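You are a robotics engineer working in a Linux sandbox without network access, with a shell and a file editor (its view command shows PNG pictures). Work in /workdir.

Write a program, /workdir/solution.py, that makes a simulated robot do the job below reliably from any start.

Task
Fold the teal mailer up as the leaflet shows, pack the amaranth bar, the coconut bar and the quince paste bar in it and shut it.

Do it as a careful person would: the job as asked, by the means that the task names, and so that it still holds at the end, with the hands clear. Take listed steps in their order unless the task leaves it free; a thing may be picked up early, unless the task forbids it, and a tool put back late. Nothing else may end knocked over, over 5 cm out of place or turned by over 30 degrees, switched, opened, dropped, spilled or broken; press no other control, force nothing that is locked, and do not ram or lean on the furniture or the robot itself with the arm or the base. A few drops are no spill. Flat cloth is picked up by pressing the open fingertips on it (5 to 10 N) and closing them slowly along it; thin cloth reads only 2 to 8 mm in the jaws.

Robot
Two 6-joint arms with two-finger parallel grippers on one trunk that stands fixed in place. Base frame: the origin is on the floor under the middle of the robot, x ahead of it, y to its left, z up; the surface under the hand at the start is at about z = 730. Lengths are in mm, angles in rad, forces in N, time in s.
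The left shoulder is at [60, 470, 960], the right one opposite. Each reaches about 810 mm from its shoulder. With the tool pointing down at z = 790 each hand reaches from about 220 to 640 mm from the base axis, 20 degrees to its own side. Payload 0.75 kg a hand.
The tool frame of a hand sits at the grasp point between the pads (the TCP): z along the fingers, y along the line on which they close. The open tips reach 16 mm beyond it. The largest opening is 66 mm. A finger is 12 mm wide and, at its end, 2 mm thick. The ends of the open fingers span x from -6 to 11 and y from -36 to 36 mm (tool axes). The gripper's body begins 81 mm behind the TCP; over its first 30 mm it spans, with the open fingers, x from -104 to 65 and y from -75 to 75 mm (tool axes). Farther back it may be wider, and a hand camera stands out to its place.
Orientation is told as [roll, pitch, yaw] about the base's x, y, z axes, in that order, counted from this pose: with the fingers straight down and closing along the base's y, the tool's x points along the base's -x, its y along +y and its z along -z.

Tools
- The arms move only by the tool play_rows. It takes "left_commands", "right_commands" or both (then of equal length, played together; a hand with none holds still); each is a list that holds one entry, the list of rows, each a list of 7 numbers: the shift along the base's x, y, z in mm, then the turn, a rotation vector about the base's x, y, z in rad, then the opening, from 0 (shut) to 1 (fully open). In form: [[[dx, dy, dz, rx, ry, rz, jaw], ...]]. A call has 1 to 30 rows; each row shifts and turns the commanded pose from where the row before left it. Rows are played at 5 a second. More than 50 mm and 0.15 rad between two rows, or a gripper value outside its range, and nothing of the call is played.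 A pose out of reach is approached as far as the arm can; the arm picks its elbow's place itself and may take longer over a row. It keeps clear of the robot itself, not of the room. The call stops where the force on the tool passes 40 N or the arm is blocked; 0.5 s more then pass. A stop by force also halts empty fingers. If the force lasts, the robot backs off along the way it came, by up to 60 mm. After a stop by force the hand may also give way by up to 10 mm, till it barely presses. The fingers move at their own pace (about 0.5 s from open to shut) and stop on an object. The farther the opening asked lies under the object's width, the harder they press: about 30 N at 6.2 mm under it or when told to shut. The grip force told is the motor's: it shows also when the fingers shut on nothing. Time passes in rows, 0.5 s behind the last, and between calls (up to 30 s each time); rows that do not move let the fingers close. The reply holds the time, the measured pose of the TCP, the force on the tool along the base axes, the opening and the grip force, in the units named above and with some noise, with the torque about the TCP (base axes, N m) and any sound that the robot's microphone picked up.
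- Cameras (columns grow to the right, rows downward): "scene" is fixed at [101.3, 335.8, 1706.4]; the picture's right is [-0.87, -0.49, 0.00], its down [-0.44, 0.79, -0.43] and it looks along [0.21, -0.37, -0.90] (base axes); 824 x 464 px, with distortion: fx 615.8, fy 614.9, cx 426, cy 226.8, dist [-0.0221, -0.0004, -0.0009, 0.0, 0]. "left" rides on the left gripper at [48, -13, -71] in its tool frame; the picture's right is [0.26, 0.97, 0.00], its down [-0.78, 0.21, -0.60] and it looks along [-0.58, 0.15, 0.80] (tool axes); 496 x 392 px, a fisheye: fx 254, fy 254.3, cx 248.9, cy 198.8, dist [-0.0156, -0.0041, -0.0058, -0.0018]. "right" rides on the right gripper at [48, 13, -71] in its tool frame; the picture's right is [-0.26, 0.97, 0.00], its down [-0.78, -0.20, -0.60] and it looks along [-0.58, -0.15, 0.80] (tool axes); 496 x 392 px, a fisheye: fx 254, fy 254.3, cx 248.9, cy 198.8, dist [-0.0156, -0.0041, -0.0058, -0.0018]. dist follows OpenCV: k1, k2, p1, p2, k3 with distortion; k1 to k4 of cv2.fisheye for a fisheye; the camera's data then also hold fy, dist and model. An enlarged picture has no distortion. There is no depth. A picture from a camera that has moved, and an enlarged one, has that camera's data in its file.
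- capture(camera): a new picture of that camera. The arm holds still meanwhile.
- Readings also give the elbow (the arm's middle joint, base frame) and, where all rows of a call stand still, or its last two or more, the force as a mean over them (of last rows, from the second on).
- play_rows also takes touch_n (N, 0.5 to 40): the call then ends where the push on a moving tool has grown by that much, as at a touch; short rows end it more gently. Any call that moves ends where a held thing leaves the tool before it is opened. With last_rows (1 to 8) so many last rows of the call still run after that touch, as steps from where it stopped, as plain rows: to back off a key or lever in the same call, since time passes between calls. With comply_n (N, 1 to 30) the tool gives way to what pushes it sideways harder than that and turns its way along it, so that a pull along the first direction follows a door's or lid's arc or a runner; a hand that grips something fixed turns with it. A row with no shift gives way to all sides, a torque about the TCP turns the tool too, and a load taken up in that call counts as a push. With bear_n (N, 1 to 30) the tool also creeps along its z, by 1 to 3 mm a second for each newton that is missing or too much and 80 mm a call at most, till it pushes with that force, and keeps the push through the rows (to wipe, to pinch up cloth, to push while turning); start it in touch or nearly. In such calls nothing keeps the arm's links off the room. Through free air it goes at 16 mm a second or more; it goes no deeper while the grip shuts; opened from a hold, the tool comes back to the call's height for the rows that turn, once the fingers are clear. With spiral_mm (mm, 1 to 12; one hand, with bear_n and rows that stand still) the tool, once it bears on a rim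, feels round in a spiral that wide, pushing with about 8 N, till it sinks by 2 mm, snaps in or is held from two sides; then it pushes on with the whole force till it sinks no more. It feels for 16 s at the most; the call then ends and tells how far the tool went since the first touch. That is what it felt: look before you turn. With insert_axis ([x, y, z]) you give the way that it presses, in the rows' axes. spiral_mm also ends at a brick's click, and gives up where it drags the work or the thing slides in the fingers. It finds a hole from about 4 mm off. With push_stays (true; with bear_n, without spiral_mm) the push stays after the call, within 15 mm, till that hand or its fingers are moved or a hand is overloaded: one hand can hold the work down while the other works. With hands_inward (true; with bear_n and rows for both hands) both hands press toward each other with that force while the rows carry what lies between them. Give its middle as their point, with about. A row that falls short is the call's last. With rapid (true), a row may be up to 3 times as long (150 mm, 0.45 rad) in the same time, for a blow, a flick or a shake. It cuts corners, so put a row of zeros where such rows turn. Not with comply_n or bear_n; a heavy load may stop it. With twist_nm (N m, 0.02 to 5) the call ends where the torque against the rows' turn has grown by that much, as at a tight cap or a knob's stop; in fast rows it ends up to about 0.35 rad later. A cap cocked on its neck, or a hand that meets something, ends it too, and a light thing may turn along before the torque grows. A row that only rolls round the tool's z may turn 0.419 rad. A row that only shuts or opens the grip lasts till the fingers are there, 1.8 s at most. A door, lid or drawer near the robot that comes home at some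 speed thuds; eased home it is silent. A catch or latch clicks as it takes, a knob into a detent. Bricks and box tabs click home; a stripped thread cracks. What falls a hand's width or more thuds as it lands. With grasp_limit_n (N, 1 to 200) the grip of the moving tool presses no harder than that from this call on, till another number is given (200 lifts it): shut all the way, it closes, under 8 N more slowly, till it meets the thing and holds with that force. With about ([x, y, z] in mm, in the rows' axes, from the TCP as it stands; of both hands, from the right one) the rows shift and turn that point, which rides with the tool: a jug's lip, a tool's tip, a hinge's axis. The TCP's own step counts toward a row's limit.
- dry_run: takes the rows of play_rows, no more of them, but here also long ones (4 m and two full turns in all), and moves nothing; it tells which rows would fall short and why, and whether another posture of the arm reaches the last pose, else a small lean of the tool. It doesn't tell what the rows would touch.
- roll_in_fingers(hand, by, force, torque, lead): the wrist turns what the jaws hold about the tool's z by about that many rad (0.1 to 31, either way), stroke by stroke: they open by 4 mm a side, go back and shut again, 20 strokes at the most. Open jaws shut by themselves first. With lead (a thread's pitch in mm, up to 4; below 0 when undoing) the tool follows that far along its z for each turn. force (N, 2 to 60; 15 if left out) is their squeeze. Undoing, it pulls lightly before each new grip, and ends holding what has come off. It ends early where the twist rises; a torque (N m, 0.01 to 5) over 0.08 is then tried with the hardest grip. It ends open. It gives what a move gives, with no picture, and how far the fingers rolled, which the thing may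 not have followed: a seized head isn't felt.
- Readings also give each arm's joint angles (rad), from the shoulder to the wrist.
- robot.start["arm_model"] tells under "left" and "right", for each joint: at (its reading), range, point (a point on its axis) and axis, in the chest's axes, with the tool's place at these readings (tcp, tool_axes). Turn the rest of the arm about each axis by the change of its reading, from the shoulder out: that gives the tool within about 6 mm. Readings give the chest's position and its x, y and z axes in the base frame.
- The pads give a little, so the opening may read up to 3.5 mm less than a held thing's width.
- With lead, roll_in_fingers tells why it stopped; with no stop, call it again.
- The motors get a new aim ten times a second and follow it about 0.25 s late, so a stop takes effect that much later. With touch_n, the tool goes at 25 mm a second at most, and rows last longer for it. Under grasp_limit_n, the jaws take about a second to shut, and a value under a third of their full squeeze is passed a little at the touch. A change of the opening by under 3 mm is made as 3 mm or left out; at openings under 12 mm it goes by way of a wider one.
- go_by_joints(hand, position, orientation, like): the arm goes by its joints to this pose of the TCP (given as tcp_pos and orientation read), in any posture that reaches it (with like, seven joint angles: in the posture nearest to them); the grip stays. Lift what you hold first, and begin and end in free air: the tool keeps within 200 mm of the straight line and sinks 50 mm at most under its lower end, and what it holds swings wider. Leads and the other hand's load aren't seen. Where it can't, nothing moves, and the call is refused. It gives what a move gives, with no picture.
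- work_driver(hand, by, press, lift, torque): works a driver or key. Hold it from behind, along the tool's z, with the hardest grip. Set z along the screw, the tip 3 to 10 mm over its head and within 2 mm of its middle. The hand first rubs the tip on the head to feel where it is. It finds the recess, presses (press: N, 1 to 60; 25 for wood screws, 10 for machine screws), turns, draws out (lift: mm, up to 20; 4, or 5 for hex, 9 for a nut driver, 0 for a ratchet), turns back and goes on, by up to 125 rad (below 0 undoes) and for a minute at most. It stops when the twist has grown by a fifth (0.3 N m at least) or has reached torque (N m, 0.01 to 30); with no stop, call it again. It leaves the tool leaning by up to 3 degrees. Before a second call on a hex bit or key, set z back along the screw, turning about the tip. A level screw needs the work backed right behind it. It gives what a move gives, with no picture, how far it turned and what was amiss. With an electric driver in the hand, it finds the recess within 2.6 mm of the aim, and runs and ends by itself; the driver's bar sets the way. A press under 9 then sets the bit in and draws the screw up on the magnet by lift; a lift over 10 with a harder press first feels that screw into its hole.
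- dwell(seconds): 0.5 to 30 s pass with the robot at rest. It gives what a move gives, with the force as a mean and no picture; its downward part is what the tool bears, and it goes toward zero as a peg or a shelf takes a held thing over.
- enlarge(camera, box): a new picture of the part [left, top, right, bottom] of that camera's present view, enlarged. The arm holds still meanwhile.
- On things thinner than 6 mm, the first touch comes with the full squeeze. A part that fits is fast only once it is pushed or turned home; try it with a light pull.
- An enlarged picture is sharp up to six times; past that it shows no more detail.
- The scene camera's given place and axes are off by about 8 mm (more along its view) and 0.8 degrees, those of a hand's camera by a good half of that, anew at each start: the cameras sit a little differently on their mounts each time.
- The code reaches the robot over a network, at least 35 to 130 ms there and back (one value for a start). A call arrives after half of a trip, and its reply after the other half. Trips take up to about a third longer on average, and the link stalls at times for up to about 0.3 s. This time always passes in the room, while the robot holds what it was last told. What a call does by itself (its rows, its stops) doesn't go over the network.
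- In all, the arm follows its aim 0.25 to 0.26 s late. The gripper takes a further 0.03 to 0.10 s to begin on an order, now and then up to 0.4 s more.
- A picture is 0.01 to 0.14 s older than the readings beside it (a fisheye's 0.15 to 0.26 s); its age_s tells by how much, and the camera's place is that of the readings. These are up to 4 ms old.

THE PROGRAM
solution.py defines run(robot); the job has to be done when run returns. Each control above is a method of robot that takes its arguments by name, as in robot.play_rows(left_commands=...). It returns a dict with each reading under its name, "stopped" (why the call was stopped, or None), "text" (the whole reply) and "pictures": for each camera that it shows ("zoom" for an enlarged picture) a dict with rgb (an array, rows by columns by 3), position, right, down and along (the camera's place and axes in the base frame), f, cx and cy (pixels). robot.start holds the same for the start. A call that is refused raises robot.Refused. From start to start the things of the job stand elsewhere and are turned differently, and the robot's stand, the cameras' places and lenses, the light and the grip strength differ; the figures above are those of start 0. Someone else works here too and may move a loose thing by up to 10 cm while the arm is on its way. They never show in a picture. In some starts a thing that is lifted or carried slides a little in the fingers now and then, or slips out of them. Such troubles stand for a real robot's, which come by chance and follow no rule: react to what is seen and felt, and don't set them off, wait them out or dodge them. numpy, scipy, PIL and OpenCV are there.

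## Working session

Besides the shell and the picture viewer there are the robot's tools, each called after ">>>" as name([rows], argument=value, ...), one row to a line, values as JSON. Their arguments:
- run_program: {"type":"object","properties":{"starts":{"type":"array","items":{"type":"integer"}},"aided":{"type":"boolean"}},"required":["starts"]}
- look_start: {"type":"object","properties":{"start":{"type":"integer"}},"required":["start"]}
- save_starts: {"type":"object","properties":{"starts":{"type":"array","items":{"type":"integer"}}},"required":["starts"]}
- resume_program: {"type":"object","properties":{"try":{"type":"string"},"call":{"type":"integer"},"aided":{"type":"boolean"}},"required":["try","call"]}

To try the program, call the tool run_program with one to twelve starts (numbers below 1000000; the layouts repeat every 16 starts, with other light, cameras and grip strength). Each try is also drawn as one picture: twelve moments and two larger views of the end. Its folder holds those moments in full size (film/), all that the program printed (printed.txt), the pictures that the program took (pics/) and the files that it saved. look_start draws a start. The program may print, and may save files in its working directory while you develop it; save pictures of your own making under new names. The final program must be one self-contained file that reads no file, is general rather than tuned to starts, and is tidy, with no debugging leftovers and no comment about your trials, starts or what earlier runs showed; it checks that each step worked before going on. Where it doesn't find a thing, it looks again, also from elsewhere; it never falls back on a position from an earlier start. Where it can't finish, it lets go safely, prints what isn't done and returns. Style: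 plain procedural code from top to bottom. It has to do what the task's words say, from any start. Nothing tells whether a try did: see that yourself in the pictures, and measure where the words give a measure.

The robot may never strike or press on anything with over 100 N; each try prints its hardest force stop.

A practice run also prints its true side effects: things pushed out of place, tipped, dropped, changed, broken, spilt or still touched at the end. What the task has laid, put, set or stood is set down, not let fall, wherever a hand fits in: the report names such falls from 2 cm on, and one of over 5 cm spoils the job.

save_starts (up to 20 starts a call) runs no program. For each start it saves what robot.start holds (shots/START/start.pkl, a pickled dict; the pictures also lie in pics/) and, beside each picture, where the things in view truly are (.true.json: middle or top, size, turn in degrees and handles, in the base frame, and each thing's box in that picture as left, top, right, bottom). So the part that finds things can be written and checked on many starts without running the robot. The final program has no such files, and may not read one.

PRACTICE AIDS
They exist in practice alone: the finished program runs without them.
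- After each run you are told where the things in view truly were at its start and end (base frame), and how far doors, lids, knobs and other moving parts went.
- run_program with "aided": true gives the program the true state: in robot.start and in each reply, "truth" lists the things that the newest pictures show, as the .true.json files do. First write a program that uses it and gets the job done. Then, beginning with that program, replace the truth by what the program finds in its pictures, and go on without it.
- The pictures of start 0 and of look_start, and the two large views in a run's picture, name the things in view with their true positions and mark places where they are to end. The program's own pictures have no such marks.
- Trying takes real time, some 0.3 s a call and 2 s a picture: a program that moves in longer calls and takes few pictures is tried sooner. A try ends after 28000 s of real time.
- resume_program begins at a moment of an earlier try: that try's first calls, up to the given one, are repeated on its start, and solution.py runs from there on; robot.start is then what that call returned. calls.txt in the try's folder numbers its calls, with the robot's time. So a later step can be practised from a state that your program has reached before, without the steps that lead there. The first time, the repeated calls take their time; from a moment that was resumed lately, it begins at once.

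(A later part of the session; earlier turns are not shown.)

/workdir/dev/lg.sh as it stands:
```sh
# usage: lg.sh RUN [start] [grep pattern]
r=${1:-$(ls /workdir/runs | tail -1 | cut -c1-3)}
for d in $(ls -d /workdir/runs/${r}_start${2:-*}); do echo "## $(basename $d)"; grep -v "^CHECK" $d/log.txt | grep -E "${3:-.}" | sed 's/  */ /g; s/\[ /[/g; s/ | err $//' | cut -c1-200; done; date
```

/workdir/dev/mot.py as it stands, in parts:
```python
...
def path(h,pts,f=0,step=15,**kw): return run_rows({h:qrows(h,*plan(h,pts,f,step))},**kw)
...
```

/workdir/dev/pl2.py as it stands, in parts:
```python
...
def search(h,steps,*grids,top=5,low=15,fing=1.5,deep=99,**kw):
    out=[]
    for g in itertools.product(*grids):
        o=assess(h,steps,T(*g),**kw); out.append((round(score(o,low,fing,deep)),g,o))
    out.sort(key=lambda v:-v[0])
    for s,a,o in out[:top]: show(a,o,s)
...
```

```bash
cd /workdir; sh dev/lg.sh 060 17 | sed -n '/STEP 13/,$p' | cut -c1-190
```

```text
STEP 13 lean the lid clear of the right side
[347 t=695] look l 113 0.95 [-1 1 0] (372,-59,-89,t1) | err RFear=6 LFear=-5
[350 t=702] bent back=83 lid=-18 tuck=74 (372,-60,-89,t0) tip [-30 50 171] miss [2 -2 2] F [-7 -6 2] w 0.0
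[352 t=706] look l 127 0.98 [-1 0 0] (372,-60,-89,t0) back=88 lid=-3 | err RFear=6 LFear=-5 tuck=8
STEP 14 raise the right side
[359 t=721] look l 37 0.95 [6 -2 0] (374,-56,-90,t0) front=88 tuck=82 | err RFear=6 LFear=-6
[368 t=746] look r 114 0.92 [-2 0 -1] (375,41,-93,t0) | err RFear=6 LFear=-6
[374 t=756] prising (375,43,-92,t0) tip [157 -30 48] miss [-5 -3 -5] F [5 -3 1] w 39.4
[376 t=758] prised (375,43,-92,t0) tip [180 -27 54] miss [2 0 -2] F [-4 3 -2] w 39.4
[378 t=759] look r 106 0.88 [2 -2 -1] (375,43,-92,t0) | err RFear=6 LFear=-6
[384 t=769] prising Rtop=10 Rinner=44 (376,45,-92,t0) tip [161 -24 50] miss [0 3 -3] F [11 -1 6] w 40.1
[386 t=771] prised Rtop=-0 Rinner=18 (376,45,-92,t0) tip [179 -26 55] miss [2 0 -1] F [-3 3 -3] w 39.4
[388 t=772] look r 109 0.91 [2 -3 0] (376,45,-92,t0) | err RFear=6 LFear=-6
[391 t=780] up RFear=90 Rtop=13 Rinner=42 (376,45,-92,t0) tip [28 -24 97] miss [0 0 1] F [7 -4 2] w 39.4
[395 t=788] look r 187 0.95 [0 0 0] (376,45,-92,t0) Router=49 RFear=85 Rtop=1 Rinner=22 | err Rtop=6 Rinner=-5 LFear=-6
STEP 15 roll the right side over
[397 t=792] look r 113 0.84 [0 1 0] (376,45,-92,t0) | err Rtop=5 Rinner=-6 LFear=-6
[400 t=798] landed Router=90 RFear=90 Rtop=6 Rinner=28 (376,44,-92,t0) tip [88 -15 79] miss [1 2 -2] F [7 -3 1] w 28.1
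[402 t=800] plunge Rtop=14 Rinner=54 (376,44,-92,t0) tip [83 -15 69] miss [-1 2 2] F [3 0 7] w 28.8
[404 t=801] plunge Router=83 Rtop=12 Rinner=115 (376,44,-92,t0) tip [87 -17 53] miss [4 0 -3] F [1 4 11] w 29.0
[406 t=803] plunge Router=90 Rinner=140 (376,44,-92,t0) tip [81 -18 43] miss [0 -1 -3] F [1 -1 7] w 24.3
[408 t=805] plunge Rtop=15 (376,44,-92,t0) tip [77 -19 37] miss [-3 -1 0] F [1 -3 6] w 22.0
[410 t=807] plunge (376,44,-92,t0) tip [74 -19 28] miss [-2 -1 -1] F [3 -3 4] w 25.4
[412 t=809] plunge Rtop=17 Rinner=138 (376,44,-92,t0) tip [70 -17 16] miss [-1 1 3] F [8 -5 8] w 29.2
 TEXT 413 stopped in row 6 (right hand): the held thing left the tool; the commanded pose is now the measured one
 TEXT 415 stopped (right hand): the held thing left the tool; the commanded pose is now the measured one
[417 t=815] snapped Rtop=53 Rinner=122 (377,44,-92,t1) tip [79 -19 16] miss [1 1 0] F [-1 -1 1] w 13.1
[422 t=821] pinch Rtop=61 Rinner=119 (375,43,-93,t0) tip [82 -22 14] miss [2 -2 -4] F [-8 4 18] w 8.5
[426 t=826] pinch Rtop=66 Rinner=114 (374,42,-94,t0) tip [82 -22 14] miss [2 -2 -4] F [-23 6 23] w 8.6
[430 t=830] pinch Rtop=71 Rinner=109 (374,41,-94,t0) tip [83 -23 13] miss [3 -3 -5] F [-29 8 25] w 8.6
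[435 t=839] look r 96 0.77 [-2 1 -1] (376,44,-93,t1) RFear=86 Rtop=38 Rinner=80 | err Router=-8 Rinner=-17 LFear=-6
[435 t=839] look r 100 0.77 [-2 6 0] (376,44,-93,t1) | err Rtop=43 Rinner=18 LFear=-6
[435 t=839] look r 99 0.77 [-2 5 0] (376,44,-93,t1) | err Rtop=43 Rinner=18 LFear=-6 Ltop=39
[438 t=866] look r 86 0.67 [1 -2 -1] (376,45,-92,t0) Router=52 RBear=88 | err Router=41 Rtop=43 Rinner=18 LFear=-6
[438 t=866] look r 82 0.55 [-21 -4 -3] (376,45,-92,t0) | err Router=41 Rtop=43 Rinner=18 Louter=-6 LFear=-6
[438 t=866] look r 108 0.64 [-20 -3 -3] (376,45,-92,t0) | err Router=41 back=6 Rtop=52 Rinner=18 Louter=-9 LFear=-6 lid=-6 Ltop=43
[442 t=889] pressed Router=27 RFear=80 Rtop=82 Rinner=44 (376,45,-92,t0) tip [95 8 42] miss [15 -2 -19] F [9 1 16] w 0.0
STEP 16 fold the right wing
[451 t=904] look r 128 0.49 [6 2 0] (378,60,-91,t1) Router=47 RFear=85 Rtop=43 RBear=91 Rinner=72 | err Router=42 Rtop=47 Rinner=26 Louter=-15 LFear=-6 Ltop=44
[451 t=904] look r 175 0.71 [21 -1 -2] (378,60,-91,t1) | err Router=42 Rtop=48 Rinner=26 LFear=-6 Ltop=41
[451 t=904] look r 176 0.74 [21 -1 -2] (378,60,-91,t1) | err Router=42 Rtop=48 RBear=-100 Rinner=26 LFear=-6 Ltop=41
[454 t=931] bent Rinner=74 lid=-17 Rwing=116 (381,64,-89,t0) tip [38 36 97] miss [-1 -4 -2] F [5 -7 2] w 0.0
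[458 t=950] look r 126 0.72 [3 -1 1] (381,64,-89,t0) Rwing=66 | err Router=41 Rtop=49 RBear=-92 Rinner=25 LFear=-6 lid=14 Rwing=-5 Ltop=41
[458 t=950] look r 111 0.63 [3 -8 1] (381,64,-89,t0) | err Router=42 Rtop=49 RBear=-91 Rinner=24 LFear=-6 lid=12 Ltop=41
[458 t=950] look r 111 0.63 [3 -8 1] (381,64,-89,t0) | err Router=42 Rtop=49 RBear=-91 Rinner=24 LFear=-6 lid=12 Ltop=41
[458 t=950] AMISS fold the right wing | the right wing does not stay folded | at ['fold_wing']
[470 t=998] look l 32 0.7 [3 0 0] (381,63,-90,t0) lid=-6 | err Router=41 Rtop=49 RBear=-92 Rinner=24 LFear=-6 Rwing=-5 Ltop=41
[470 t=998] look l 66 0.67 [-15 4 1] (381,63,-90,t0) | err Router=41 front=6 Rtop=49 RBear=-92 Rinner=24 LFear=-6 Rwing=-5 Ltop=41
[470 t=998] look l 66 0.68 [-15 4 1] (381,63,-90,t0) | err Router=41 front=6 Rtop=49 RBear=-92 Rinner=24 LFear=-6 Rwing=-5 Ltop=41
[477 t=1022] look r 172 0.75 [16 3 -3] (380,63,-90,t2) | err Router=42 Rtop=47 RBear=-92 Rinner=23 LFear=-6 Rwing=8 Ltop=40
[477 t=1022] look r 188 0.79 [20 6 -5] (380,63,-90,t2) | err Router=34 Rtop=48 RBear=-91 Rinner=23 LFear=-6 Ltop=39
[480 t=1031] bent Rinner=76 lid=-8 Rwing=156 (380,63,-90,t0) tip [38 44 99] miss [-1 -1 -1] F [4 -5 2] w 0.0
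[484 t=1050] look r 128 0.75 [2 1 1] (380,64,-90,t1) lid=-5 Rwing=95 | err Router=33 Rtop=48 RBear=-88 Rinner=22 LFear=-6 Ltop=39
[484 t=1050] look r 126 0.74 [2 0 1] (380,64,-90,t1) | err Router=32 Rtop=48 RBear=-88 Rinner=22 LFear=-6 Ltop=39
[484 t=1050] look r 130 0.81 [2 0 1] (380,64,-90,t1) | err Router=33 Rtop=48 RBear=-11 Rinner=22 LFear=-6 Ltop=39
STEP 17 fold the left wing
[492 t=1086] look r 34 0.76 [-2 -2 0] (380,62,-90,t0) | err Router=33 Rtop=48 RBear=-11 Rinner=22 LFear=-6 Ltop=39
[492 t=1086] look r 41 0.79 [-4 -3 0] (380,62,-90,t0) | err Router=33 Rtop=48 RBear=-11 Rinner=22 LFear=-6 Ltop=39
[500 t=1096] look l 168 0.71 [0 3 -1] (376,37,-90,t1) | err Router=33 Rtop=48 RBear=-11 Rinner=22 LFear=-6 Ltop=39
[500 t=1096] look l 198 0.84 [0 7 -2] (376,37,-90,t1) | err Router=34 Rtop=48 RBear=-11 Rinner=22 LFear=-6 Ltop=25 Linner=-16
[503 t=1105] bent Rinner=78 lid=-7 Lwing=159 (376,37,-90,t0) tip [-37 44 98] miss [2 -1 -2] F [-4 -4 2] w 0.0
[507 t=1124] look l 181 0.97 [-1 -4 1] (376,37,-90,t0) Lwing=96 | err Router=30 Rtop=48 RBear=-11 Rinner=20 LFear=-6 Ltop=25 Linner=-16
STEP 18 open the lid wide
[510 t=1132] look l 136 0.96 [1 1 1] (376,37,-90,t0) lid=-5 | err Router=29 Rtop=48 RBear=-11 Rinner=20 LFear=-6 Ltop=25 Linner=-16
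[513 t=1140] bent back=82 lid=-80 (376,37,-90,t0) tip [-45 106 110] miss [2 -3 1] F [-1 -5 4] w 0.0
[517 t=1150] look l 141 0.96 [0 -1 1] (376,37,-90,t0) back=88 lid=-47 | err Router=24 Rtop=49 RBear=-11 Rinner=20 LFear=-6 Ltop=25 Linner=-16
STEP 19 pack the first bar
[533 t=1188] saw coc [558. 107. 31.] 143 1.29 true [558, 107, 770] -37 t0
[537 t=1196] coc gripped true [560, 108, 769] -37 t0 tip [562. 107. 765.] w 31.7 g 4.4 (376,-38,-91,t0) 
[541 t=1203] look l 55 0.86 [3 0 -2] (376,-38,-91,t0) | err Router=23 Rtop=49 RBear=-11 Rinner=20 LFear=-6 Ltop=25 Linner=-16
[545 t=1208] coc down true [372, -36, 741] -90 t0 tip [371. -39. 736.] w 31.9 g 4.1 (376,-38,-91,t0) 
[548 t=1212] coc left true [372, -35, 741] -90 t0 tip [368. -16. 817.] w 40.7 g 0.0 (375,-37,-91,t0) 
STEP 20 pack the second bar
[555 t=1222] saw ama [562. 104. 16.] 144 1.25 true [562, 105, 754] -37 t0
[560 t=1230] ama gripped true [563, 106, 754] -37 t0 tip [563. 106. 749.] w 34.4 g 5.4 (375,-37,-91,t0) 
[564 t=1238] look l 67 0.93 [1 0 -1] (375,-37,-91,t0) | err Router=22 Rtop=49 RBear=-11 Rinner=20 LFear=-6 Ltop=25 Linner=-16
[568 t=1242] ama down true [372, -35, 757] -91 t0 tip [371. -35. 749.] w 34.4 g 4.7 (375,-37,-91,t0) 
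[571 t=1246] ama left true [372, -35, 757] -91 t0 tip [371. -12. 834.] w 43.4 g 0.1 (375,-37,-91,t0) 
STEP 21 pack the third bar
[578 t=1255] saw qui [557. 106. -2.] 143 1.35 true [558, 106, 738] -37 t0
[583 t=1262] qui gripped true [558, 104, 738] -37 t0 tip [557. 105. 733.] w 28.4 g 6.5 (375,-37,-91,t0) 
[583 t=1262] AMISS pack the third bar | the quince paste bar is not in the fingers | at ['pack_bar', 'take_next_bar', 'take_bar']
 TEXT 590 heard: thud
[601 t=1285] AMISS pack the third bar | the quince paste bar is not to be seen | at ['pack_bar', 'take_next_bar', 'find_bars']
HALTED
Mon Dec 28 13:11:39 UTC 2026
```

```bash
cd /workdir; sh dev/lg.sh 060 31 | sed -n '/STEP 13/,$p' | cut -c1-190;  sh dev/lg.sh 060 22 | sed -n '/STEP 13/,$p' | cut -c1-190
```

```text
STEP 13 lean the lid clear of the right side
[305 t=623] look l 83 0.86 [-2 0 0] (369,-62,-86,t1) | err LFear=35
[308 t=630] bent back=83 lid=-19 tuck=81 (369,-63,-86,t0) tip [-31 50 164] miss [1 -1 1] F [-8 -7 0] w 0.0
[310 t=634] look l 98 0.9 [-1 -1 1] (369,-63,-86,t0) back=88 lid=-4 | err LFear=35
STEP 14 raise the right side
[317 t=648] look l 28 0.93 [1 -2 0] (371,-60,-86,t0) tuck=86 | err LFear=35
[317 t=648] AMISS raise the right side | the left camera does not see the mailer as it should lie | at ['raise_side', 'hold_front', 'grip_front']
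[327 t=667] look l 27 0.9 [1 0 0] (371,-60,-86,t0) | err LFear=35
[327 t=667] AMISS raise the right side | the left camera does not see the mailer as it should lie | at ['raise_side', 'hold_front', 'grip_front']
[337 t=686] look l 28 0.85 [1 0 0] (371,-60,-86,t0) | err LFear=35
[337 t=686] AMISS raise the right side | the left camera does not see the mailer as it should lie | at ['raise_side', 'hold_front', 'grip_front']
[347 t=706] look l 28 0.88 [0 0 0] (371,-60,-86,t0) | err LFear=35
[347 t=706] AMISS raise the right side | the left camera does not see the mailer as it should lie | at ['raise_side', 'hold_front', 'grip_front']
HALTED
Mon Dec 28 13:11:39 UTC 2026
STEP 13 lean the lid clear of the right side
[314 t=626] look l 78 0.89 [-2 0 0] (370,-64,-87,t1) | err LFear=40
[317 t=633] bent back=83 lid=-18 (370,-65,-87,t0) tip [-31 52 170] miss [1 -1 0] F [-9 -7 0] w 0.0
[319 t=636] look l 96 0.89 [-2 -1 1] (370,-65,-87,t0) back=88 lid=-3 | err LFear=40
STEP 14 raise the right side
[326 t=651] look l 28 0.78 [1 -1 0] (374,-60,-86,t0) tuck=82 | err LFear=40
[326 t=651] look l 35 0.92 [5 -2 6] (374,-60,-86,t0) | err LFear=40
[335 t=676] look r 88 0.68 [1 -1 0] (372,45,-92,t0) | err LFear=40
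[335 t=676] look r 89 0.68 [2 -1 -1] (372,45,-92,t0) | err LFear=40
[335 t=676] look r 88 0.75 [2 -1 -1] (372,45,-92,t0) | err LFear=40 lid=71
[341 t=698] prising (372,46,-92,t0) tip [156 -30 49] miss [-6 -3 -3] F [5 -4 1] w 39.5
[343 t=699] prised (372,46,-92,t0) tip [177 -28 56] miss [0 -1 0] F [-4 4 -2] w 39.5
[345 t=700] look r 89 0.79 [0 -1 0] (372,46,-92,t0) | err back=7 LFear=40 lid=68
[350 t=709] prising front=89 Rtop=8 Rinner=50 (374,48,-91,t0) tip [157 -23 52] miss [-4 4 0] F [10 1 8] w 40.4
[352 t=711] prised Rtop=0 Rinner=21 (374,48,-91,t1) tip [179 -26 55] miss [1 1 -1] F [-4 4 -3] w 39.5
[354 t=712] look r 80 0.75 [2 -4 -1] (374,48,-91,t1) | err back=7 RBear=6 LFear=40 lid=68
[354 t=712] look r 85 0.76 [3 -2 0] (374,48,-91,t1) | err back=7 LFear=40 lid=69
[354 t=712] look r 85 0.76 [3 -2 0] (374,48,-91,t1) | err back=7 LFear=40 lid=69
[357 t=732] up Rtop=11 Rinner=45 (374,48,-91,t1) tip [27 -24 99] miss [-2 1 3] F [6 -4 2] w 39.4
[361 t=739] look r 67 0.52 [0 0 1] (374,48,-92,t1) Router=49 Rtop=1 Rinner=23 | err LFear=40 Rinner=-7 lid=71
[361 t=739] look r 90 0.56 [-4 -2 -1] (374,48,-92,t1) | err Router=-8 Rtop=14 LFear=40 lid=70
[361 t=739] look r 139 0.71 [-4 -1 -1] (374,48,-92,t1) | err back=-55 Router=-8 RBear=5 Rtop=14 Louter=6 LFear=-28 lid=68
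STEP 15 roll the right side over
[363 t=762] look r 84 0.68 [4 -1 -1] (374,48,-92,t1) | err back=-55 RBear=5 Rtop=11 Louter=7 LFear=-28 lid=68
[363 t=762] look r 88 0.69 [11 0 1] (374,48,-92,t1) | err back=-55 Router=-8 RBear=5 Rtop=14 Louter=6 LFear=-28 lid=68
[363 t=762] look r 100 0.67 [11 -1 1] (374,48,-92,t1) | err back=-55 Router=-8 RBear=5 Rtop=14 Louter=-50 LFear=-28 lid=68
[366 t=783] landed Router=90 Rtop=10 Rinner=38 (374,47,-92,t1) tip [90 -15 80] miss [2 2 0] F [6 -3 2] w 28.1
[368 t=785] plunge Rtop=14 Rinner=71 (374,47,-92,t2) tip [84 -17 68] miss [0 0 0] F [3 0 4] w 28.8
[370 t=787] plunge Router=84 Rtop=11 Rinner=117 (374,47,-92,t2) tip [88 -21 51] miss [5 -4 -6] F [-1 2 8] w 28.9
[372 t=789] plunge Router=90 Rinner=140 (374,47,-92,t1) tip [86 -21 39] miss [4 -4 -7] F [3 -3 4] w 24.0
[374 t=791] plunge (374,47,-92,t0) tip [82 -20 34] miss [2 -2 -3] F [8 -5 8] w 22.2
[376 t=792] plunge (374,48,-92,t0) tip [80 -19 28] miss [4 -1 -1] F [11 -6 7] w 26.3
[378 t=794] plunge (374,48,-92,t0) tip [77 -14 14] miss [6 4 1] F [15 -6 9] w 31.7
[380 t=797] snapped Rtop=46 Rinner=126 (373,47,-92,t0) tip [85 -15 11] miss [8 7 -5] F [0 6 -4] w 15.4
[385 t=804] pinch Rtop=61 Rinner=118 (373,47,-92,t0) tip [89 -16 11] miss [9 4 -7] F [-6 6 17] w 8.6
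[389 t=808] pinch Rtop=66 Rinner=114 (372,46,-93,t0) tip [90 -18 9] miss [10 2 -9] F [-17 8 21] w 8.7
[393 t=812] pinch Rtop=71 Rinner=109 (371,44,-93,t0) tip [92 -20 9] miss [12 0 -9] F [-21 6 20] w 8.7
[398 t=821] look r 75 0.53 [-7 1 1] (373,47,-92,t3) Router=52 Rtop=38 Rinner=81 | err back=-54 Louter=-47 LFear=-28 Rinner=-16 lid=72
[398 t=821] look r 49 0.33 [-11 9 15] (373,47,-92,t3) | err back=-55 Router=17 Louter=-46 LFear=-28 Rinner=-16 lid=70
[398 t=821] look r 68 0.41 [-12 9 15] (373,47,-92,t3) | err back=-56 Router=17 Louter=-46 LFear=-28 Rinner=-16 lid=70 Linner=-16
[398 t=821] AMISS roll the right side over | the right camera does not see the mailer as it should lie | at ['roll_side', 'look']
[409 t=858] look l 46 0.78 [-3 2 0] (371,47,-92,t0) | err back=-55 Router=38 Rtop=43 Louter=-49 LFear=-29 Rinner=17 lid=67
[409 t=858] look l 41 0.64 [-3 2 3] (371,47,-92,t0) | err back=-55 Router=38 Rtop=43 Louter=-50 LFear=-29 Rinner=17 lid=67
[409 t=858] look l 71 0.73 [-3 2 3] (371,47,-92,t0) | err back=-55 Router=38 Rtop=43 Louter=-51 LFear=-29 Rinner=-81 lid=67
[416 t=879] look r 26 0.19 [4 -3 -1] (375,85,-92,t1) | err back=-55 Router=40 RBear=5 Rtop=43 Louter=-51 LFear=-29 Rinner=-81 lid=67
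[416 t=879] look r 72 0.65 [37 -3 -1] (375,85,-92,t1) | err back=-55 Router=38 RBear=5 Rtop=44 Louter=-50 LFear=-29 Rinner=-80 lid=67
[416 t=879] look r 78 0.72 [37 -3 -2] (375,85,-92,t1) | err back=-55 Router=43 RBear=5 Rtop=45 Louter=-50 LFear=-29 Rinner=-80 lid=67
[419 t=899] landed (375,86,-92,t1) tip [87 -17 80] miss [0 0 -1] F [5 -3 2] w 27.9
[421 t=900] plunge (375,86,-92,t1) tip [87 -18 62] miss [3 -1 -6] F [5 -2 2] w 28.0
[423 t=902] plunge Router=48 RBear=85 Rtop=66 Rinner=54 (375,86,-92,t0) tip [87 -17 59] miss [4 0 3] F [5 -1 17] w 28.1
[425 t=903] plunge RFear=107 RBear=107 Rtop=81 Rinner=37 (375,86,-92,t0) tip [85 -16 57] miss [4 2 11] F [20 -9 24] w 25.9
[427 t=905] plunge Router=55 RFear=143 RBear=146 Rtop=71 Rinner=48 (375,86,-92,t0) tip [78 -15 58] miss [-2 3 21] F [22 -13 28] w 22.8
[429 t=907] plunge Router=60 RFear=165 RBear=167 Rtop=94 Rinner=22 (375,87,-92,t0) tip [69 -15 58] miss [-7 3 28] F [16 -9 26] w 27.0
[431 t=909] plunge Router=31 RBear=95 Rtop=85 Rinner=98 (375,87,-92,t0) tip [71 -15 14] miss [0 3 1] F [7 -3 4] w 29.1
[433 t=911] snapped Router=35 RFear=170 Rtop=80 (375,87,-92,t0) tip [75 -18 17] miss [-2 4 1] F [-9 5 -2] w 13.4
[438 t=917] pinch Router=0 RFear=172 Rtop=78 Rinner=105 (375,87,-93,t1) tip [89 -19 6] miss [9 1 -12] F [-7 7 14] w 0.0
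[442 t=922] pinch front=86 Rtop=62 Rinner=120 (375,86,-93,t0) tip [92 -19 5] miss [12 1 -13] F [-17 8 23] w 0.0
[446 t=925] pinch Rtop=45 Rinner=137 (375,86,-93,t0) tip [94 -20 5] miss [14 0 -13] F [-16 6 23] w 0.0
[451 t=934] look r 56 0.49 [6 0 -1] (375,86,-93,t1) front=88 Router=12 RFear=103 Rtop=66 Rinner=74 | err back=-52 Router=44 RFear=-11 Rtop=-21 Louter=-52 LFear=-29 Rinner=10 lid=73
[451 t=934] look r 31 0.23 [32 26 9] (375,86,-93,t1) | err back=-55 Router=63 RFear=-14 Rtop=-21 Louter=-53 LFear=-29 Rinner=10 lid=65
[451 t=934] look r 70 0.33 [30 19 11] (375,86,-93,t1) | err back=-57 Router=-32 RFear=-15 Rtop=-17 Louter=-51 LFear=-29 Rinner=13 lid=66 Linner=-6
[451 t=934] AMISS roll the right side over | the right camera does not see the mailer as it should lie | at ['roll_side', 'look']
[462 t=972] look l 28 0.47 [6 11 -1] (376,83,-93,t0) Rtop=51 tuck=86 | err back=-56 Router=78 RFear=-14 Rtop=30 Louter=-51 LFear=-29 Rinner=24 lid=67 tuck=-5
[462 t=972] look l 32 0.52 [8 13 3] (376,83,-93,t0) | err back=-56 Router=78 RFear=-14 Rtop=30 Louter=-50 LFear=-29 Rinner=24 lid=67 tuck=-5
[462 t=972] look l 31 0.51 [8 13 3] (376,83,-93,t0) | err back=-56 Router=78 RFear=-14 Rtop=30 Louter=-50 LFear=-29 Rinner=24 lid=67 tuck=-5
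[462 t=972] AMISS roll the right side over | the left camera does not see the mailer as it should lie | at ['roll_side', 'hold_front', 'grip_front']
[471 t=994] look l 33 0.5 [8 5 -1] (377,81,-93,t0) | err back=-56 Router=78 RFear=-14 Rtop=30 Louter=-53 LFear=-29 Rinner=24 lid=67
[471 t=994] look l 38 0.55 [11 5 3] (377,81,-93,t0) | err back=-56 Router=78 RFear=-14 Rtop=30 Louter=-51 LFear=-29 Rinner=24 lid=67
[471 t=994] look l 40 0.58 [11 5 3] (377,81,-93,t0) | err back=-56 Router=78 RFear=-14 Rtop=30 Louter=-51 LFear=-29 Rinner=24 lid=67
[471 t=994] AMISS roll the right side over | the left camera does not see the mailer as it should lie | at ['roll_side', 'hold_front', 'grip_front']
HALTED
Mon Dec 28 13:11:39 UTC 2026
```

```bash
cd /workdir; ls -la --time-style=full-iso solution.py runs/060_*/log.txt runs/060_*/s1.pkl runs/060_*/film.png | awk '{print $7,$9}'; sh dev/lg.sh 060 26 | sed -n '/STEP 13/,$p' | cut -c1-170 | grep -v "^\[.* look" 
```

```text
00:00:00.000000000 runs/060_start17/film.png
12:44:52.541222540 runs/060_start17/log.txt
11:50:10.842213520 runs/060_start17/s1.pkl
00:00:00.000000000 runs/060_start22/film.png
12:33:49.645194580 runs/060_start22/log.txt
11:50:11.476506553 runs/060_start22/s1.pkl
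00:00:00.000000000 runs/060_start26/film.png
12:49:02.817931374 runs/060_start26/log.txt
11:50:01.678829325 runs/060_start26/s1.pkl
00:00:00.000000000 runs/060_start31/film.png
12:17:48.101154024 runs/060_start31/log.txt
11:50:09.515903491 runs/060_start31/s1.pkl
11:47:02.973518665 solution.py
STEP 13 lean the lid clear of the right side
[433 t=821] bent front=88 back=83 lid=-15 tuck=86 (370,-61,-84,t0) tip [-31 42 162] miss [1 -3 1] F [-7 -6 0] w 0.0
STEP 14 raise the right side
[457 t=874] prising Rtop=10 Rinner=42 (367,48,-92,t0) tip [161 -25 49] miss [0 2 -4] F [11 -2 7] w 40.6
[459 t=876] prised Rtop=-0 Rinner=17 (367,48,-92,t0) tip [178 -26 53] miss [0 1 -3] F [-5 3 -2] w 39.5
[464 t=885] up Rtop=15 Rinner=43 (367,48,-92,t0) tip [27 -25 95] miss [-1 0 -1] F [7 -4 2] w 39.5
STEP 15 roll the right side over
[473 t=902] landed Router=90 Rtop=7 Rinner=25 (367,48,-92,t0) tip [87 -17 80] miss [0 0 -1] F [5 -3 1] w 28.3
[475 t=904] plunge Rtop=16 Rinner=42 (367,48,-92,t0) tip [84 -16 68] miss [0 1 1] F [3 1 7] w 28.6
[477 t=905] plunge Router=81 Rtop=46 Rinner=81 (367,48,-92,t0) tip [86 -19 50] miss [3 -2 -6] F [-2 3 6] w 29.1
[479 t=907] plunge Router=90 Rtop=42 Rinner=124 (367,48,-92,t0) tip [83 -20 42] miss [1 -3 -5] F [-1 1 3] w 24.1
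[481 t=909] plunge Rinner=127 (367,48,-92,t0) tip [81 -23 31] miss [2 -5 -6] F [3 -2 3] w 21.3
[483 t=910] plunge Rtop=38 Rinner=123 (367,48,-92,t0) tip [78 -22 25] miss [2 -4 -4] F [4 -2 3] w 24.4
[485 t=912] plunge Rtop=35 Rinner=121 (367,48,-92,t0) tip [71 -18 12] miss [0 0 -1] F [5 -3 1] w 30.8
 TEXT 486 stopped in row 5 (right hand): the held thing left the tool; the commanded pose is now the measured one
[490 t=917] snapped Rtop=50 Rinner=123 (366,47,-92,t1) tip [79 -21 12] miss [0 0 0] F [-2 0 -1] w 14.6
[495 t=924] pinch Rtop=61 Rinner=119 (365,46,-93,t1) tip [82 -25 14] miss [2 -5 -4] F [-9 2 15] w 8.4
[499 t=928] pinch Rtop=65 Rinner=115 (363,44,-94,t0) tip [84 -27 12] miss [4 -7 -6] F [-25 5 21] w 8.4
[503 t=932] pinch Rtop=70 Rinner=110 (362,43,-94,t0) tip [85 -28 12] miss [5 -8 -6] F [-25 2 18] w 8.4
[515 t=987] pressed RFear=79 Router=23 Rtop=87 Rinner=41 (365,49,-92,t0) tip [97 7 39] miss [17 -3 -22] F [10 1 16] w 0.0
STEP 16 fold the right wing
[527 t=1030] bent Rwing=98 lid=-22 (373,64,-88,t0) tip [34 40 106] miss [-5 -4 6] F [4 -8 5] w 0.0
[531 t=1049] AMISS fold the right wing | the right wing does not stay folded | at ['fold_wing']
[543 t=1072] AMISS fold the right wing | the left camera does not see the mailer as it should lie | at ['fold_wing', 'hold_front', 'grip_front']
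[565 t=1150] bent Rwing=155 lid=-14 (371,36,-89,t0) tip [41 48 99] miss [3 -2 -1] F [3 -4 2] w 0.0
STEP 17 fold the left wing
[586 t=1216] bent front=86 Router=42 lid=-13 Lwing=147 (369,32,-88,t0) tip [-38 44 100] miss [1 -3 -1] F [-4 -4 2] w 0.0
STEP 18 open the lid wide
[596 t=1295] bent back=82 lid=-78 (368,31,-88,t0) tip [-44 109 111] miss [1 -1 2] F [-2 -6 3] w 0.0
STEP 19 pack the first bar
[616 t=1370] saw coc [496. 150. -2.] 1 1.18 true [490, 152, 738] -178 t0
[620 t=1376] coc gripped true [490, 151, 738] -178 t0 tip [500. 149. 733.] w 31.6 g 5.2 (373,-33,-89,t0) front=88 lid=-44
 TEXT 622 stopped in row 13 (left hand): the held thing left the tool; the commanded pose is now the measured one
[622 t=1382] AMISS pack the first bar | a move was cut short (stopped in row 13 (left hand): the held thing left the tool; the commanded pose is now the measured one) | a
HALTED
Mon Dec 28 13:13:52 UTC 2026
```

```bash
cd /workdir; for s in 17 26 31 22; do sh dev/lg.sh 060 $s | sed -n '/STEP 11/,/STEP 13/p' | cut -c1-170 | grep -E "plunge|snapped|pinch|TEXT|landed|STEP 12|look" | sed -n '/STEP 12/,$p'; done
```

```text
STEP 12 roll the left side over
[308 t=636] look l 103 0.9 [1 -2 1] (375,-58,-90,t0)
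[311 t=642] landed Louter=90 LFear=90 Ltop=8 Linner=20 (375,-58,-90,t0) tip [-88 -16 81] miss [0 2 1] F [-3 -2 2] w 27.7
[313 t=643] plunge Ltop=20 Linner=37 (375,-58,-90,t0) tip [-84 -15 70] miss [1 2 2] F [-3 -3 8] w 28.4
[315 t=645] plunge Louter=83 LFear=88 LBear=94 Ltop=76 (375,-58,-90,t0) tip [-87 -16 55] miss [-4 1 -1] F [2 3 12] w 28.4
[317 t=647] plunge Louter=89 LBear=110 (375,-58,-90,t0) tip [-78 -17 55] miss [3 1 9] F [-1 -2 15] w 24.3
[319 t=649] plunge Louter=91 LFear=104 LBear=113 (375,-58,-90,t0) tip [-73 -16 55] miss [6 1 18] F [-7 -6 20] w 21.2
[321 t=650] plunge back=87 Louter=89 LFear=89 LBear=89 Ltop=98 Linner=63 (375,-58,-90,t0) tip [-77 -19 28] miss [-1 -1 -1] F [-4 -1 4] w 26.6
[323 t=652] plunge (375,-58,-90,t0) tip [-72 -20 13] miss [-1 -2 0] F [-4 -3 3] w 29.7
 TEXT 324 stopped in row 5 (left hand): the held thing left the tool; the commanded pose is now the measured one
[328 t=657] snapped back=85 Ltop=70 Linner=107 (373,-57,-89,t1) tip [-79 -22 14] miss [0 0 0] F [-1 -1 0] w 14.2
[333 t=664] pinch Ltop=73 (372,-57,-88,t0) tip [-80 -24 14] miss [0 -4 -4] F [16 7 17] w 8.5
 TEXT 336 heard: click
[337 t=668] pinch Ltop=81 Linner=99 (371,-56,-88,t0) tip [-81 -25 13] miss [-1 -5 -5] F [25 7 21] w 8.6
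[342 t=677] look l 120 0.93 [-2 6 -1] (372,-58,-89,t1) back=88 | err RFear=6 LFear=-5
STEP 12 roll the left side over
[392 t=758] look l 104 0.87 [-1 -1 0] (365,-60,-90,t0) | err RFear=24
[395 t=764] landed LFear=90 Louter=90 Ltop=12 Linner=18 (365,-60,-90,t0) tip [-87 -16 81] miss [0 1 1] F [-5 -4 0] w 27.7
[397 t=766] plunge Ltop=28 Linner=31 (365,-60,-90,t0) tip [-83 -17 68] miss [1 0 1] F [-4 0 6] w 28.3
[399 t=767] plunge Louter=84 Ltop=82 Linner=29 (365,-60,-90,t0) tip [-86 -19 53] miss [-3 -2 -3] F [1 3 9] w 28.3
[401 t=769] plunge LBear=106 Louter=90 Linner=32 (365,-60,-90,t0) tip [-79 -19 53] miss [3 -1 7] F [-3 -5 15] w 24.4
[403 t=770] plunge back=86 LBear=90 Ltop=98 Linner=63 (365,-60,-90,t0) tip [-80 -21 34] miss [-1 -3 -3] F [-2 -3 4] w 21.8
[405 t=772] plunge Louter=89 Linner=58 (365,-60,-90,t0) tip [-77 -19 29] miss [-1 -1 -1] F [-5 -3 2] w 24.9
[407 t=774] plunge (365,-60,-90,t0) tip [-72 -18 15] miss [-1 0 2] F [-5 -2 2] w 31.4
 TEXT 408 stopped in row 6 (left hand): the held thing left the tool; the commanded pose is now the measured one
[412 t=779] snapped back=84 Ltop=70 Linner=107 (364,-60,-90,t0) tip [-80 -18 15] miss [0 0 0] F [1 0 -1] w 14.3
 TEXT 416 heard: click
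[417 t=785] pinch back=86 Ltop=82 Linner=99 (363,-59,-89,t0) tip [-83 -23 14] miss [-3 -3 -4] F [12 7 16] w 8.7
[422 t=794] look l 104 0.8 [1 1 -2] (364,-61,-91,t4) front=90 back=88 | err RFear=24
STEP 12 roll the left side over
[266 t=564] look l 94 0.87 [3 4 1] (371,-60,-86,t0) front=87 | err LFear=38
[269 t=570] landed Louter=90 Linner=19 Ltop=12 LFear=90 (371,-60,-86,t0) tip [-87 -17 80] miss [0 0 -1] F [-7 -2 1] w 27.8
[271 t=572] plunge Linner=34 Ltop=28 (371,-60,-86,t0) tip [-83 -17 68] miss [1 0 1] F [-5 -1 8] w 28.3
[273 t=573] plunge Louter=84 Ltop=78 (371,-60,-86,t0) tip [-85 -18 55] miss [-2 -1 -1] F [1 2 10] w 28.5
[275 t=576] plunge LBear=106 Louter=90 Linner=36 (371,-60,-86,t0) tip [-77 -18 54] miss [5 -1 8] F [-3 -3 16] w 24.1
[277 t=578] plunge LBear=89 Linner=67 Ltop=95 (371,-60,-86,t0) tip [-79 -22 34] miss [1 -4 -3] F [-2 -1 4] w 21.4
[279 t=579] plunge (371,-60,-86,t0) tip [-77 -22 26] miss [-1 -4 -3] F [-5 -3 3] w 24.6
[281 t=582] plunge Louter=89 Linner=64 (370,-60,-86,t0) tip [-70 -20 12] miss [1 -2 -1] F [-6 -2 2] w 30.9
 TEXT 282 stopped in row 6 (left hand): the held thing left the tool; the commanded pose is now the measured one
[286 t=587] snapped Linner=106 Ltop=70 (370,-60,-86,t0) tip [-78 -21 13] miss [0 0 0] F [-5 -1 -2] w 12.2
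[291 t=593] pinch Ltop=76 (369,-60,-85,t0) tip [-80 -20 15] miss [0 0 -3] F [14 6 16] w 8.5
 TEXT 293 heard: click
[295 t=597] pinch back=86 Linner=95 Ltop=85 (368,-59,-85,t0) tip [-82 -22 14] miss [-2 -2 -4] F [23 6 20] w 8.5
[300 t=606] look l 142 0.96 [-1 4 -1] (369,-61,-86,t1) back=88 | err LFear=36
STEP 12 roll the left side over
[275 t=568] look l 82 0.88 [0 1 0] (374,-64,-87,t0) | err LFear=42 Linner=6
[278 t=574] landed Louter=90 LFear=90 (374,-64,-87,t0) tip [-89 -16 80] miss [-2 1 -1] F [-5 -2 0] w 27.9
[280 t=576] plunge Linner=25 Ltop=31 (374,-64,-87,t0) tip [-85 -16 69] miss [0 1 1] F [-4 -2 7] w 28.3
[282 t=577] plunge Louter=84 LBear=93 Ltop=82 (374,-64,-87,t0) tip [-87 -17 56] miss [-4 1 0] F [1 3 13] w 28.7
[284 t=579] plunge Louter=91 LFear=95 LBear=111 (374,-64,-87,t0) tip [-77 -16 57] miss [4 1 11] F [-5 -4 18] w 24.1
[286 t=581] plunge LFear=112 (374,-64,-87,t0) tip [-74 -15 58] miss [6 2 21] F [-13 -7 24] w 19.8
[288 t=583] plunge back=86 Louter=89 LFear=89 LBear=89 Linner=64 Ltop=97 (374,-64,-87,t0) tip [-76 -17 27] miss [0 0 -2] F [-3 -2 3] w 26.8
[290 t=585] plunge (374,-64,-87,t0) tip [-71 -17 12] miss [0 1 -1] F [-5 -3 2] w 29.8
 TEXT 291 stopped in row 5 (left hand): the held thing left the tool; the commanded pose is now the measured one
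[295 t=590] snapped Linner=108 Ltop=70 (373,-64,-86,t0) tip [-79 -19 15] miss [-1 0 0] F [1 0 -1] w 12.8
[300 t=596] pinch back=84 Linner=105 Ltop=75 (371,-62,-85,t0) tip [-80 -24 15] miss [0 -4 -3] F [15 5 16] w 8.6
 TEXT 302 heard: click
[304 t=600] pinch back=86 Linner=96 Ltop=85 (369,-60,-85,t0) tip [-82 -26 14] miss [-2 -6 -4] F [24 5 19] w 8.7
[309 t=609] look l 126 0.93 [2 5 0] (370,-63,-87,t1) back=88 | err LFear=40
```

```bash
cd /workdir; for d in runs/05[5-9]_start* runs/060_*; do python3 - $d <<'E'
import sys,re
d=sys.argv[1]
try: L=open(d+'/log.txt').read().split('\n')
except: sys.exit()
st={}; out={'L':[], 'R':[]}; cur=None
for l in L:
    m=re.match(r'STEP \d+ (raise|roll) the (left|right) side',l)
    if m: cur=m[2][0].upper()
    elif l.startswith('STEP'): cur=None
    body=l.split('| err')[0]
    for k,v in re.findall(r'(\w+)=(-?\d+)',body):
        if k!='t': st[k]=int(v)
    if cur:
        m=re.search(r'\]\s+(prising|prised|up|landed|plunge|snapped|pinch)',l)
        if m: out[cur].append(f"{m[1][:2] if m[1]!='prised' else 'pd'}{st.get(cur+'top',0)}/{st.get(cur+'inner',0)}")
        if 'click' in l: out[cur].append('CLICK')
for s in 'LR':
    if out[s]: print(d[5:],s,' '.join(out[s][:16]))
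E
done; grep -h "qui gripped" runs/05*/log.txt runs/06*/log.txt | cut -c1-110 | sed 's/  */ /g'
```

```text
058_start17 L pr16/36 pd3/14 up17/36 la9/20 pl21/36 pl76/36 pl76/36 pl76/38 pl98/58 pl98/58 sn71/103 pi73/107 CLICK pi82/99
059_start17 L pr15/37 pd2/15 up17/37 la9/21 pl21/38 pl74/41 pl74/41 pl74/43 pl98/59 pl98/59 sn70/108 CLICK pi83/98
059_start17 R pr0/0 pd0/0 up0/0 pr0/0 pd0/0 up34/18 la21/7 pl44/15 pl93/17 pl97/23 pl99/60 pl99/62 pl99/59 CLICK sn80/99
059_start22 L pr14/40 pd1/16 up15/38 la4/19 pl18/39 pl74/39 pl74/39 pl74/42 pl97/64 pl97/64 sn71/105 pi73/107 CLICK pi82/98
059_start22 R pr9/46 pd0/19
060_start17 L pr16/37 pd1/13 up17/37 la8/20 pl20/37 pl76/37 pl76/37 pl76/37 pl98/63 pl98/63 sn70/107 pi73/107 CLICK pi81/99
060_start17 R pr0/0 pd0/0 pr10/44 pd0/18 up13/42 la6/28 pl14/54 pl12/115 pl12/140 pl15/140 pl15/140 pl17/138 sn53/122 pi61/119 pi66/114 pi71/109
060_start22 L pr22/29 pd6/10 up25/28 la11/13 pl31/25 pl82/25 pl82/25 pl82/25 pl97/64 pl97/64 sn70/108 pi75/105 CLICK pi85/96
060_start22 R pr0/0 pd0/0 pr8/50 pd0/21 up11/45 la10/38 pl14/71 pl11/117 pl11/140 pl11/140 pl11/140 pl11/140 sn46/126 pi61/118 pi66/114 pi71/109
060_start26 L pr13/30 pd0/11 up20/32 la12/18 pl28/31 pl82/29 pl82/32 pl98/63 pl98/58 pl98/58 sn70/107 CLICK pi82/99
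060_start26 R pr10/42 pd0/17 up15/43 la7/25 pl16/42 pl46/81 pl42/124 pl42/127 pl38/123 pl35/121 sn50/123 pi61/119 pi65/115 pi70/110
060_start31 L pr15/34 pd2/13 up21/34 la12/19 pl28/34 pl78/34 pl78/36 pl95/67 pl95/67 pl95/64 sn70/106 pi76/106 CLICK pi85/95
[583 t=1262] qui gripped true [558, 104, 738] -37 t0 tip [557. 105. 733.] w 28.4 g 6.5 (375,-37,-91,t0) 
```

```bash
cd /workdir; python3 - <<'E'
import os,re,glob
for d in ['runs/060_start17','runs/060_start26']:
    L=re.findall(r'CHECKPOINT (s\d+) after call (\d+) clock ([\d.]+)',open(d+'/log.txt').read())
    p=None; o=[]
    for s,n,c in L:
        t=os.path.getmtime(f'{d}/{s}.pkl')
        if p: o.append(f"{s}:{int(n)-p[1]}c/{float(c)-p[2]:.0f}s/{t-p[0]:.0f}r")
        p=(t,int(n),float(c))
    print(d,' '.join(o))
E
for s in 17 26 31 22; do sh dev/lg.sh 060 $s | sed -n '1,/STEP 11/p' | grep -E "##|AMISS|prising|bent|TEXT|down|left true|saw" | cut -c1-150; done
```

```text
runs/060_start17 s2:47c/72s/130r s3:51c/81s/189r s4:24c/37s/89r s5:66c/132s/283r s6:18c/78s/167r s7:16c/43s/119r s8:9c/29s/83r s9:21c/54s/149r s10:9c/30s/89r s11:8c/16s/48r s12:19c/31s/107r s13:38c/55s/193r s14:8c/19s/65r s15:43c/82s/237r s16:50c/109s/392r s17:40c/179s/506r s18:23c/53s/138r s19:18c/43s/96r s20:23c/42s/64r s21:23c/34s/63r
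runs/060_start26 s2:45c/63s/116r s3:61c/98s/227r s4:42c/67s/143r s5:124c/215s/464r s6:18c/77s/156r s7:16c/42s/115r s8:9c/29s/78r s9:21c/52s/147r s10:9c/29s/85r s11:8c/15s/49r s12:19c/39s/134r s13:34c/49s/171r s14:11c/21s/72r s15:33c/68s/187r s16:50c/103s/351r s17:52c/178s/463r s18:21c/92s/279r s19:18c/87s/262r
## 060_start17
[24 t=40] saw qui [559. 105. -1.] 143 1.36 true [559, 105, 738] -37 t0
[26 t=42] saw ama [415. 87. -0.] 173 1.25 true [414, 87, 738] -7 t0
[36 t=57] ama down true [562, 105, 757] -37 t1 tip [561. 106. 749.] w 34.6 g 4.6 (412,-172,-144,t0) 
[39 t=61] ama left true [563, 105, 754] -37 t0 tip [549. 115. 836.] w 43.6 g 0.1 (412,-172,-144,t0) 
[45 t=70] saw ama [561. 105. 16.] 144 1.28 true [563, 105, 754] -37 t0
[47 t=74] saw coc [301. 120. -5.] 12 1.32 true [298, 120, 738] 11 t0
[57 t=89] coc down true [558, 107, 768] -37 t0 tip [562. 104. 765.] w 31.7 g 3.9 (412,-172,-144,t0) 
[60 t=93] coc left true [558, 107, 770] -37 t0 tip [552. 110. 854.] w 40.7 g 0.0 (412,-172,-144,t0) 
[103 t=165] prising tuck=35 (284,-60,-93,t0) tip [29 215 36] miss [10 -1 -6] F [-2 18 1] w 66.1
[111 t=176] bent tuck=156 (284,-60,-93,t0) tip [40 139 27] miss [0 -3 -2] F [-2 3 4] w 66.1
[128 t=200] prising back=29 lid=13 (281,-56,-94,t0) tip [30 145 106] miss [4 -2 -4] F [-3 10 0] w 66.1
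[135 t=210] bent back=69 lid=10 (280,-56,-94,t0) tip [27 58 149] miss [1 1 0] F [-4 8 0] w 66.1
 TEXT 143 stopped in row 12 (right hand): the force on the tool passed its limit at 50 N (the readings are from after the stop); the commanded pose is
[143 t=227] AMISS raise the front | a move was cut short (stopped in row 12 (right hand): the force on the tool passed its limit at 50 N (the readings
[180 t=284] prising front=2 (383,-55,-91,t0) tip [-14 -47 39] miss [12 17 -8] F [1 -1 -3] w 66.1
[190 t=298] prising front=32 (388,-55,-89,t0) tip [-22 -64 38] miss [3 -1 -8] F [-1 -13 -2] w 66.1
[201 t=314] bent front=136 RFear=-3 LFear=-3 (388,-55,-89,t0) tip [36 14 45] miss [-2 0 1] F [5 -7 5] w 66.1
[217 t=377] bent LBear=-5 lid=22 (386,-54,-89,t0) tip [12 -95 72] miss [1 3 0] F [-2 4 4] w 66.1
[235 t=453] bent back=66 RBear=150 (379,-52,-89,t0) tip [47 40 38] miss [0 1 0] F [3 -3 2] w 0.0
[245 t=482] bent RFear=142 (378,-50,-89,t0) tip [53 -25 35] miss [3 4 -1] F [4 -1 2] w 0.0
[265 t=536] bent back=63 LBear=154 (375,-54,-89,t0) tip [-47 45 37] miss [0 -1 -3] F [-3 -3 5] w 0.0
[275 t=566] bent LFear=140 (375,-55,-89,t0) tip [-52 -25 34] miss [-2 3 -2] F [-5 -2 3] w 0.0
## 060_start26
[24 t=38] saw qui [638. 75. -1.] 106 1.27 true [631, 82, 738] 107 t0
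[26 t=40] saw ama [559. 106. -1.] 108 1.25 true [550, 112, 738] -71 t0
[36 t=53] ama down true [632, 84, 755] -73 t1 tip [640. 73. 756.] w 36.1 g 4.2 (424,-62,160,t0) 
[39 t=56] ama left true [630, 85, 754] -72 t0 tip [611. 127. 821.] w 45.1 g 0.0 (424,-62,160,t0) 
[45 t=65] saw coc [407. 127. -1.] 140 1.32 true [402, 129, 738] 141 t0
[55 t=78] coc down true [489, 152, 740] -179 t1 tip [493. 150. 733.] w 31.6 g 3.6 (424,-62,160,t0) 
[58 t=82] coc left true [489, 152, 738] -179 t0 tip [495. 150. 828.] w 40.6 g 0.2 (424,-62,160,t0) 
[111 t=173] prising tuck=37 (276,-61,-94,t0) tip [28 214 38] miss [10 -3 -4] F [-4 16 2] w 66.1
[119 t=183] bent tuck=166 (276,-61,-94,t0) tip [42 137 23] miss [3 -5 -6] F [-1 0 3] w 66.1
[154 t=237] prising back=28 lid=14 (282,-61,-90,t0) tip [30 146 105] miss [4 -1 -5] F [-3 9 0] w 66.1
[161 t=247] bent back=71 lid=10 (282,-61,-90,t0) tip [28 54 148] miss [2 -2 -1] F [-4 5 -1] w 66.1
[196 t=304] prising (387,-54,-88,t0) tip [-16 -46 40] miss [11 17 -7] F [0 -1 -3] w 66.1
[206 t=318] prising (390,-53,-88,t0) tip [-15 -49 39] miss [11 14 -8] F [1 0 -3] w 66.1
[216 t=332] prising (392,-53,-88,t0) tip [-15 -48 38] miss [11 16 -8] F [0 -1 -3] w 66.1
[226 t=346] prising (394,-52,-89,t0) tip [-16 -48 39] miss [10 16 -8] F [0 -1 -4] w 66.1
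[235 t=359] prising (397,-52,-88,t0) tip [-17 -47 39] miss [9 17 -8] F [-1 0 -3] w 66.1
[245 t=373] prising (400,-51,-89,t0) tip [-16 -47 41] miss [10 17 -6] F [1 -1 -3] w 66.1
[255 t=386] prising front=37 (401,-51,-89,t0) tip [-26 -65 42] miss [0 -1 -5] F [1 -13 1] w 66.1
[259 t=390] AMISS raise the front | the front flap does not stay up | at ['raise_front', 'crease_flap']
[285 t=434] bent RFear=-2 front=136 LFear=-2 (378,-55,-89,t0) tip [38 14 45] miss [0 0 1] F [4 -6 6] w 66.1
[301 t=496] bent lid=22 LBear=-5 (377,-54,-89,t0) tip [13 -95 73] miss [1 3 1] F [-1 3 4] w 66.1
[319 t=571] bent RBear=147 back=67 (369,-52,-89,t0) tip [47 35 37] miss [-1 -3 0] F [4 -2 2] w 0.0
[329 t=600] bent RFear=150 (368,-51,-89,t0) tip [50 -28 35] miss [0 1 -1] F [5 -1 3] w 0.0
[349 t=652] bent back=64 LBear=151 (365,-56,-89,t0) tip [-48 43 36] miss [-1 -3 -3] F [-4 -4 2] w 0.0
[359 t=681] bent LFear=145 (365,-57,-89,t0) tip [-52 -29 36] miss [-2 1 -1] F [-5 -1 4] w 0.0
## 060_start31
[53 t=87] prising tuck=35 (283,-60,-93,t0) tip [28 215 36] miss [9 -1 -6] F [-3 17 0] w 66.0
[61 t=97] bent tuck=158 (283,-60,-93,t0) tip [39 138 26] miss [0 -4 -3] F [-2 2 4] w 65.8
[78 t=121] prising back=29 lid=13 (280,-56,-93,t0) tip [29 145 108] miss [3 -2 -2] F [-3 8 -1] w 66.0
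[85 t=131] bent back=70 lid=10 (279,-56,-93,t0) tip [26 57 150] miss [0 1 1] F [-3 5 -1] w 66.0
[128 t=200] prising (385,-54,-89,t0) tip [-15 -48 39] miss [11 16 -8] F [0 -1 -3] w 65.8
[138 t=214] prising front=3 (388,-53,-89,t0) tip [-16 -47 41] miss [10 17 -6] F [0 0 -3] w 65.8
[147 t=227] prising front=44 (390,-53,-89,t0) tip [-26 -60 44] miss [0 4 -3] F [-1 -9 -1] w 66.0
[155 t=237] bent front=137 LFear=-3 RFear=-3 (390,-53,-89,t0) tip [35 14 44] miss [-3 0 0] F [4 -7 7] w 66.0
[171 t=299] bent lid=23 LBear=-5 (387,-51,-89,t0) tip [15 -95 72] miss [4 2 -1] F [-1 4 4] w 66.0
[191 t=375] bent back=67 RBear=145 (367,-52,-90,t0) tip [48 36 36] miss [1 -3 -1] F [3 -3 2] w 0.0
[201 t=404] bent RFear=148 (367,-51,-90,t0) tip [52 -28 35] miss [3 2 -2] F [5 -1 2] w 0.0
[221 t=457] bent back=61 LBear=151 front=85 (366,-55,-91,t0) tip [-48 46 38] miss [-1 0 -1] F [-3 -5 3] w 0.0
[231 t=486] bent LFear=143 (366,-56,-91,t0) tip [-51 -26 35] miss [-1 3 -1] F [-5 -1 3] w 0.0
## 060_start22
[24 t=38] saw coc [313. 215. 0.] 80 1.32 true [308, 216, 738] -100 t0
[34 t=52] coc down true [374, 262, 739] 1 t0 tip [377. 261. 732.] w 31.7 g 4.4 (335,-59,-71,t0) 
[37 t=56] coc left true [374, 262, 738] 1 t0 tip [377. 259. 823.] w 40.7 g 0.1 (335,-59,-71,t0) 
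[72 t=112] prising tuck=34 (280,-51,-91,t0) tip [29 216 34] miss [11 -1 -8] F [-4 19 0] w 66.0
[80 t=122] bent tuck=158 (280,-51,-91,t0) tip [39 140 26] miss [0 -3 -3] F [0 3 4] w 65.7
[97 t=146] prising back=28 lid=13 (276,-47,-91,t0) tip [29 145 106] miss [4 -3 -3] F [-5 11 -1] w 66.0
[104 t=156] bent back=69 lid=10 (276,-47,-91,t0) tip [25 59 150] miss [-1 2 1] F [-3 6 -1] w 65.8
[138 t=212] prising (384,-53,-90,t0) tip [-14 -45 39] miss [12 19 -8] F [0 0 -4] w 65.7
[147 t=225] prising front=3 (388,-53,-89,t0) tip [-15 -45 41] miss [11 18 -6] F [1 -1 -2] w 65.7
[156 t=238] prising front=49 (389,-53,-89,t0) tip [-24 -58 45] miss [1 6 -1] F [-1 -8 -1] w 66.0
[164 t=248] bent front=136 RFear=-3 LFear=-3 (389,-53,-89,t0) tip [36 13 44] miss [-2 -1 0] F [4 -8 7] w 66.0
[180 t=309] bent LBear=-5 lid=24 (387,-52,-89,t0) tip [11 -96 71] miss [-1 2 -1] F [0 3 4] w 66.0
[200 t=386] bent back=66 RBear=147 (367,-49,-90,t0) tip [48 38 37] miss [0 -2 -1] F [4 -4 2] w 0.0
[210 t=415] bent RFear=151 (367,-48,-90,t0) tip [51 -27 36] miss [1 2 -1] F [6 -2 3] w 0.0
[230 t=468] bent back=62 LBear=152 (363,-51,-91,t0) tip [-48 47 37] miss [-1 0 -2] F [-4 -3 2] w 0.0
[240 t=497] bent LFear=145 (363,-51,-91,t0) tip [-51 -24 35] miss [-1 5 -1] F [-6 -2 2] w 0.0
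```

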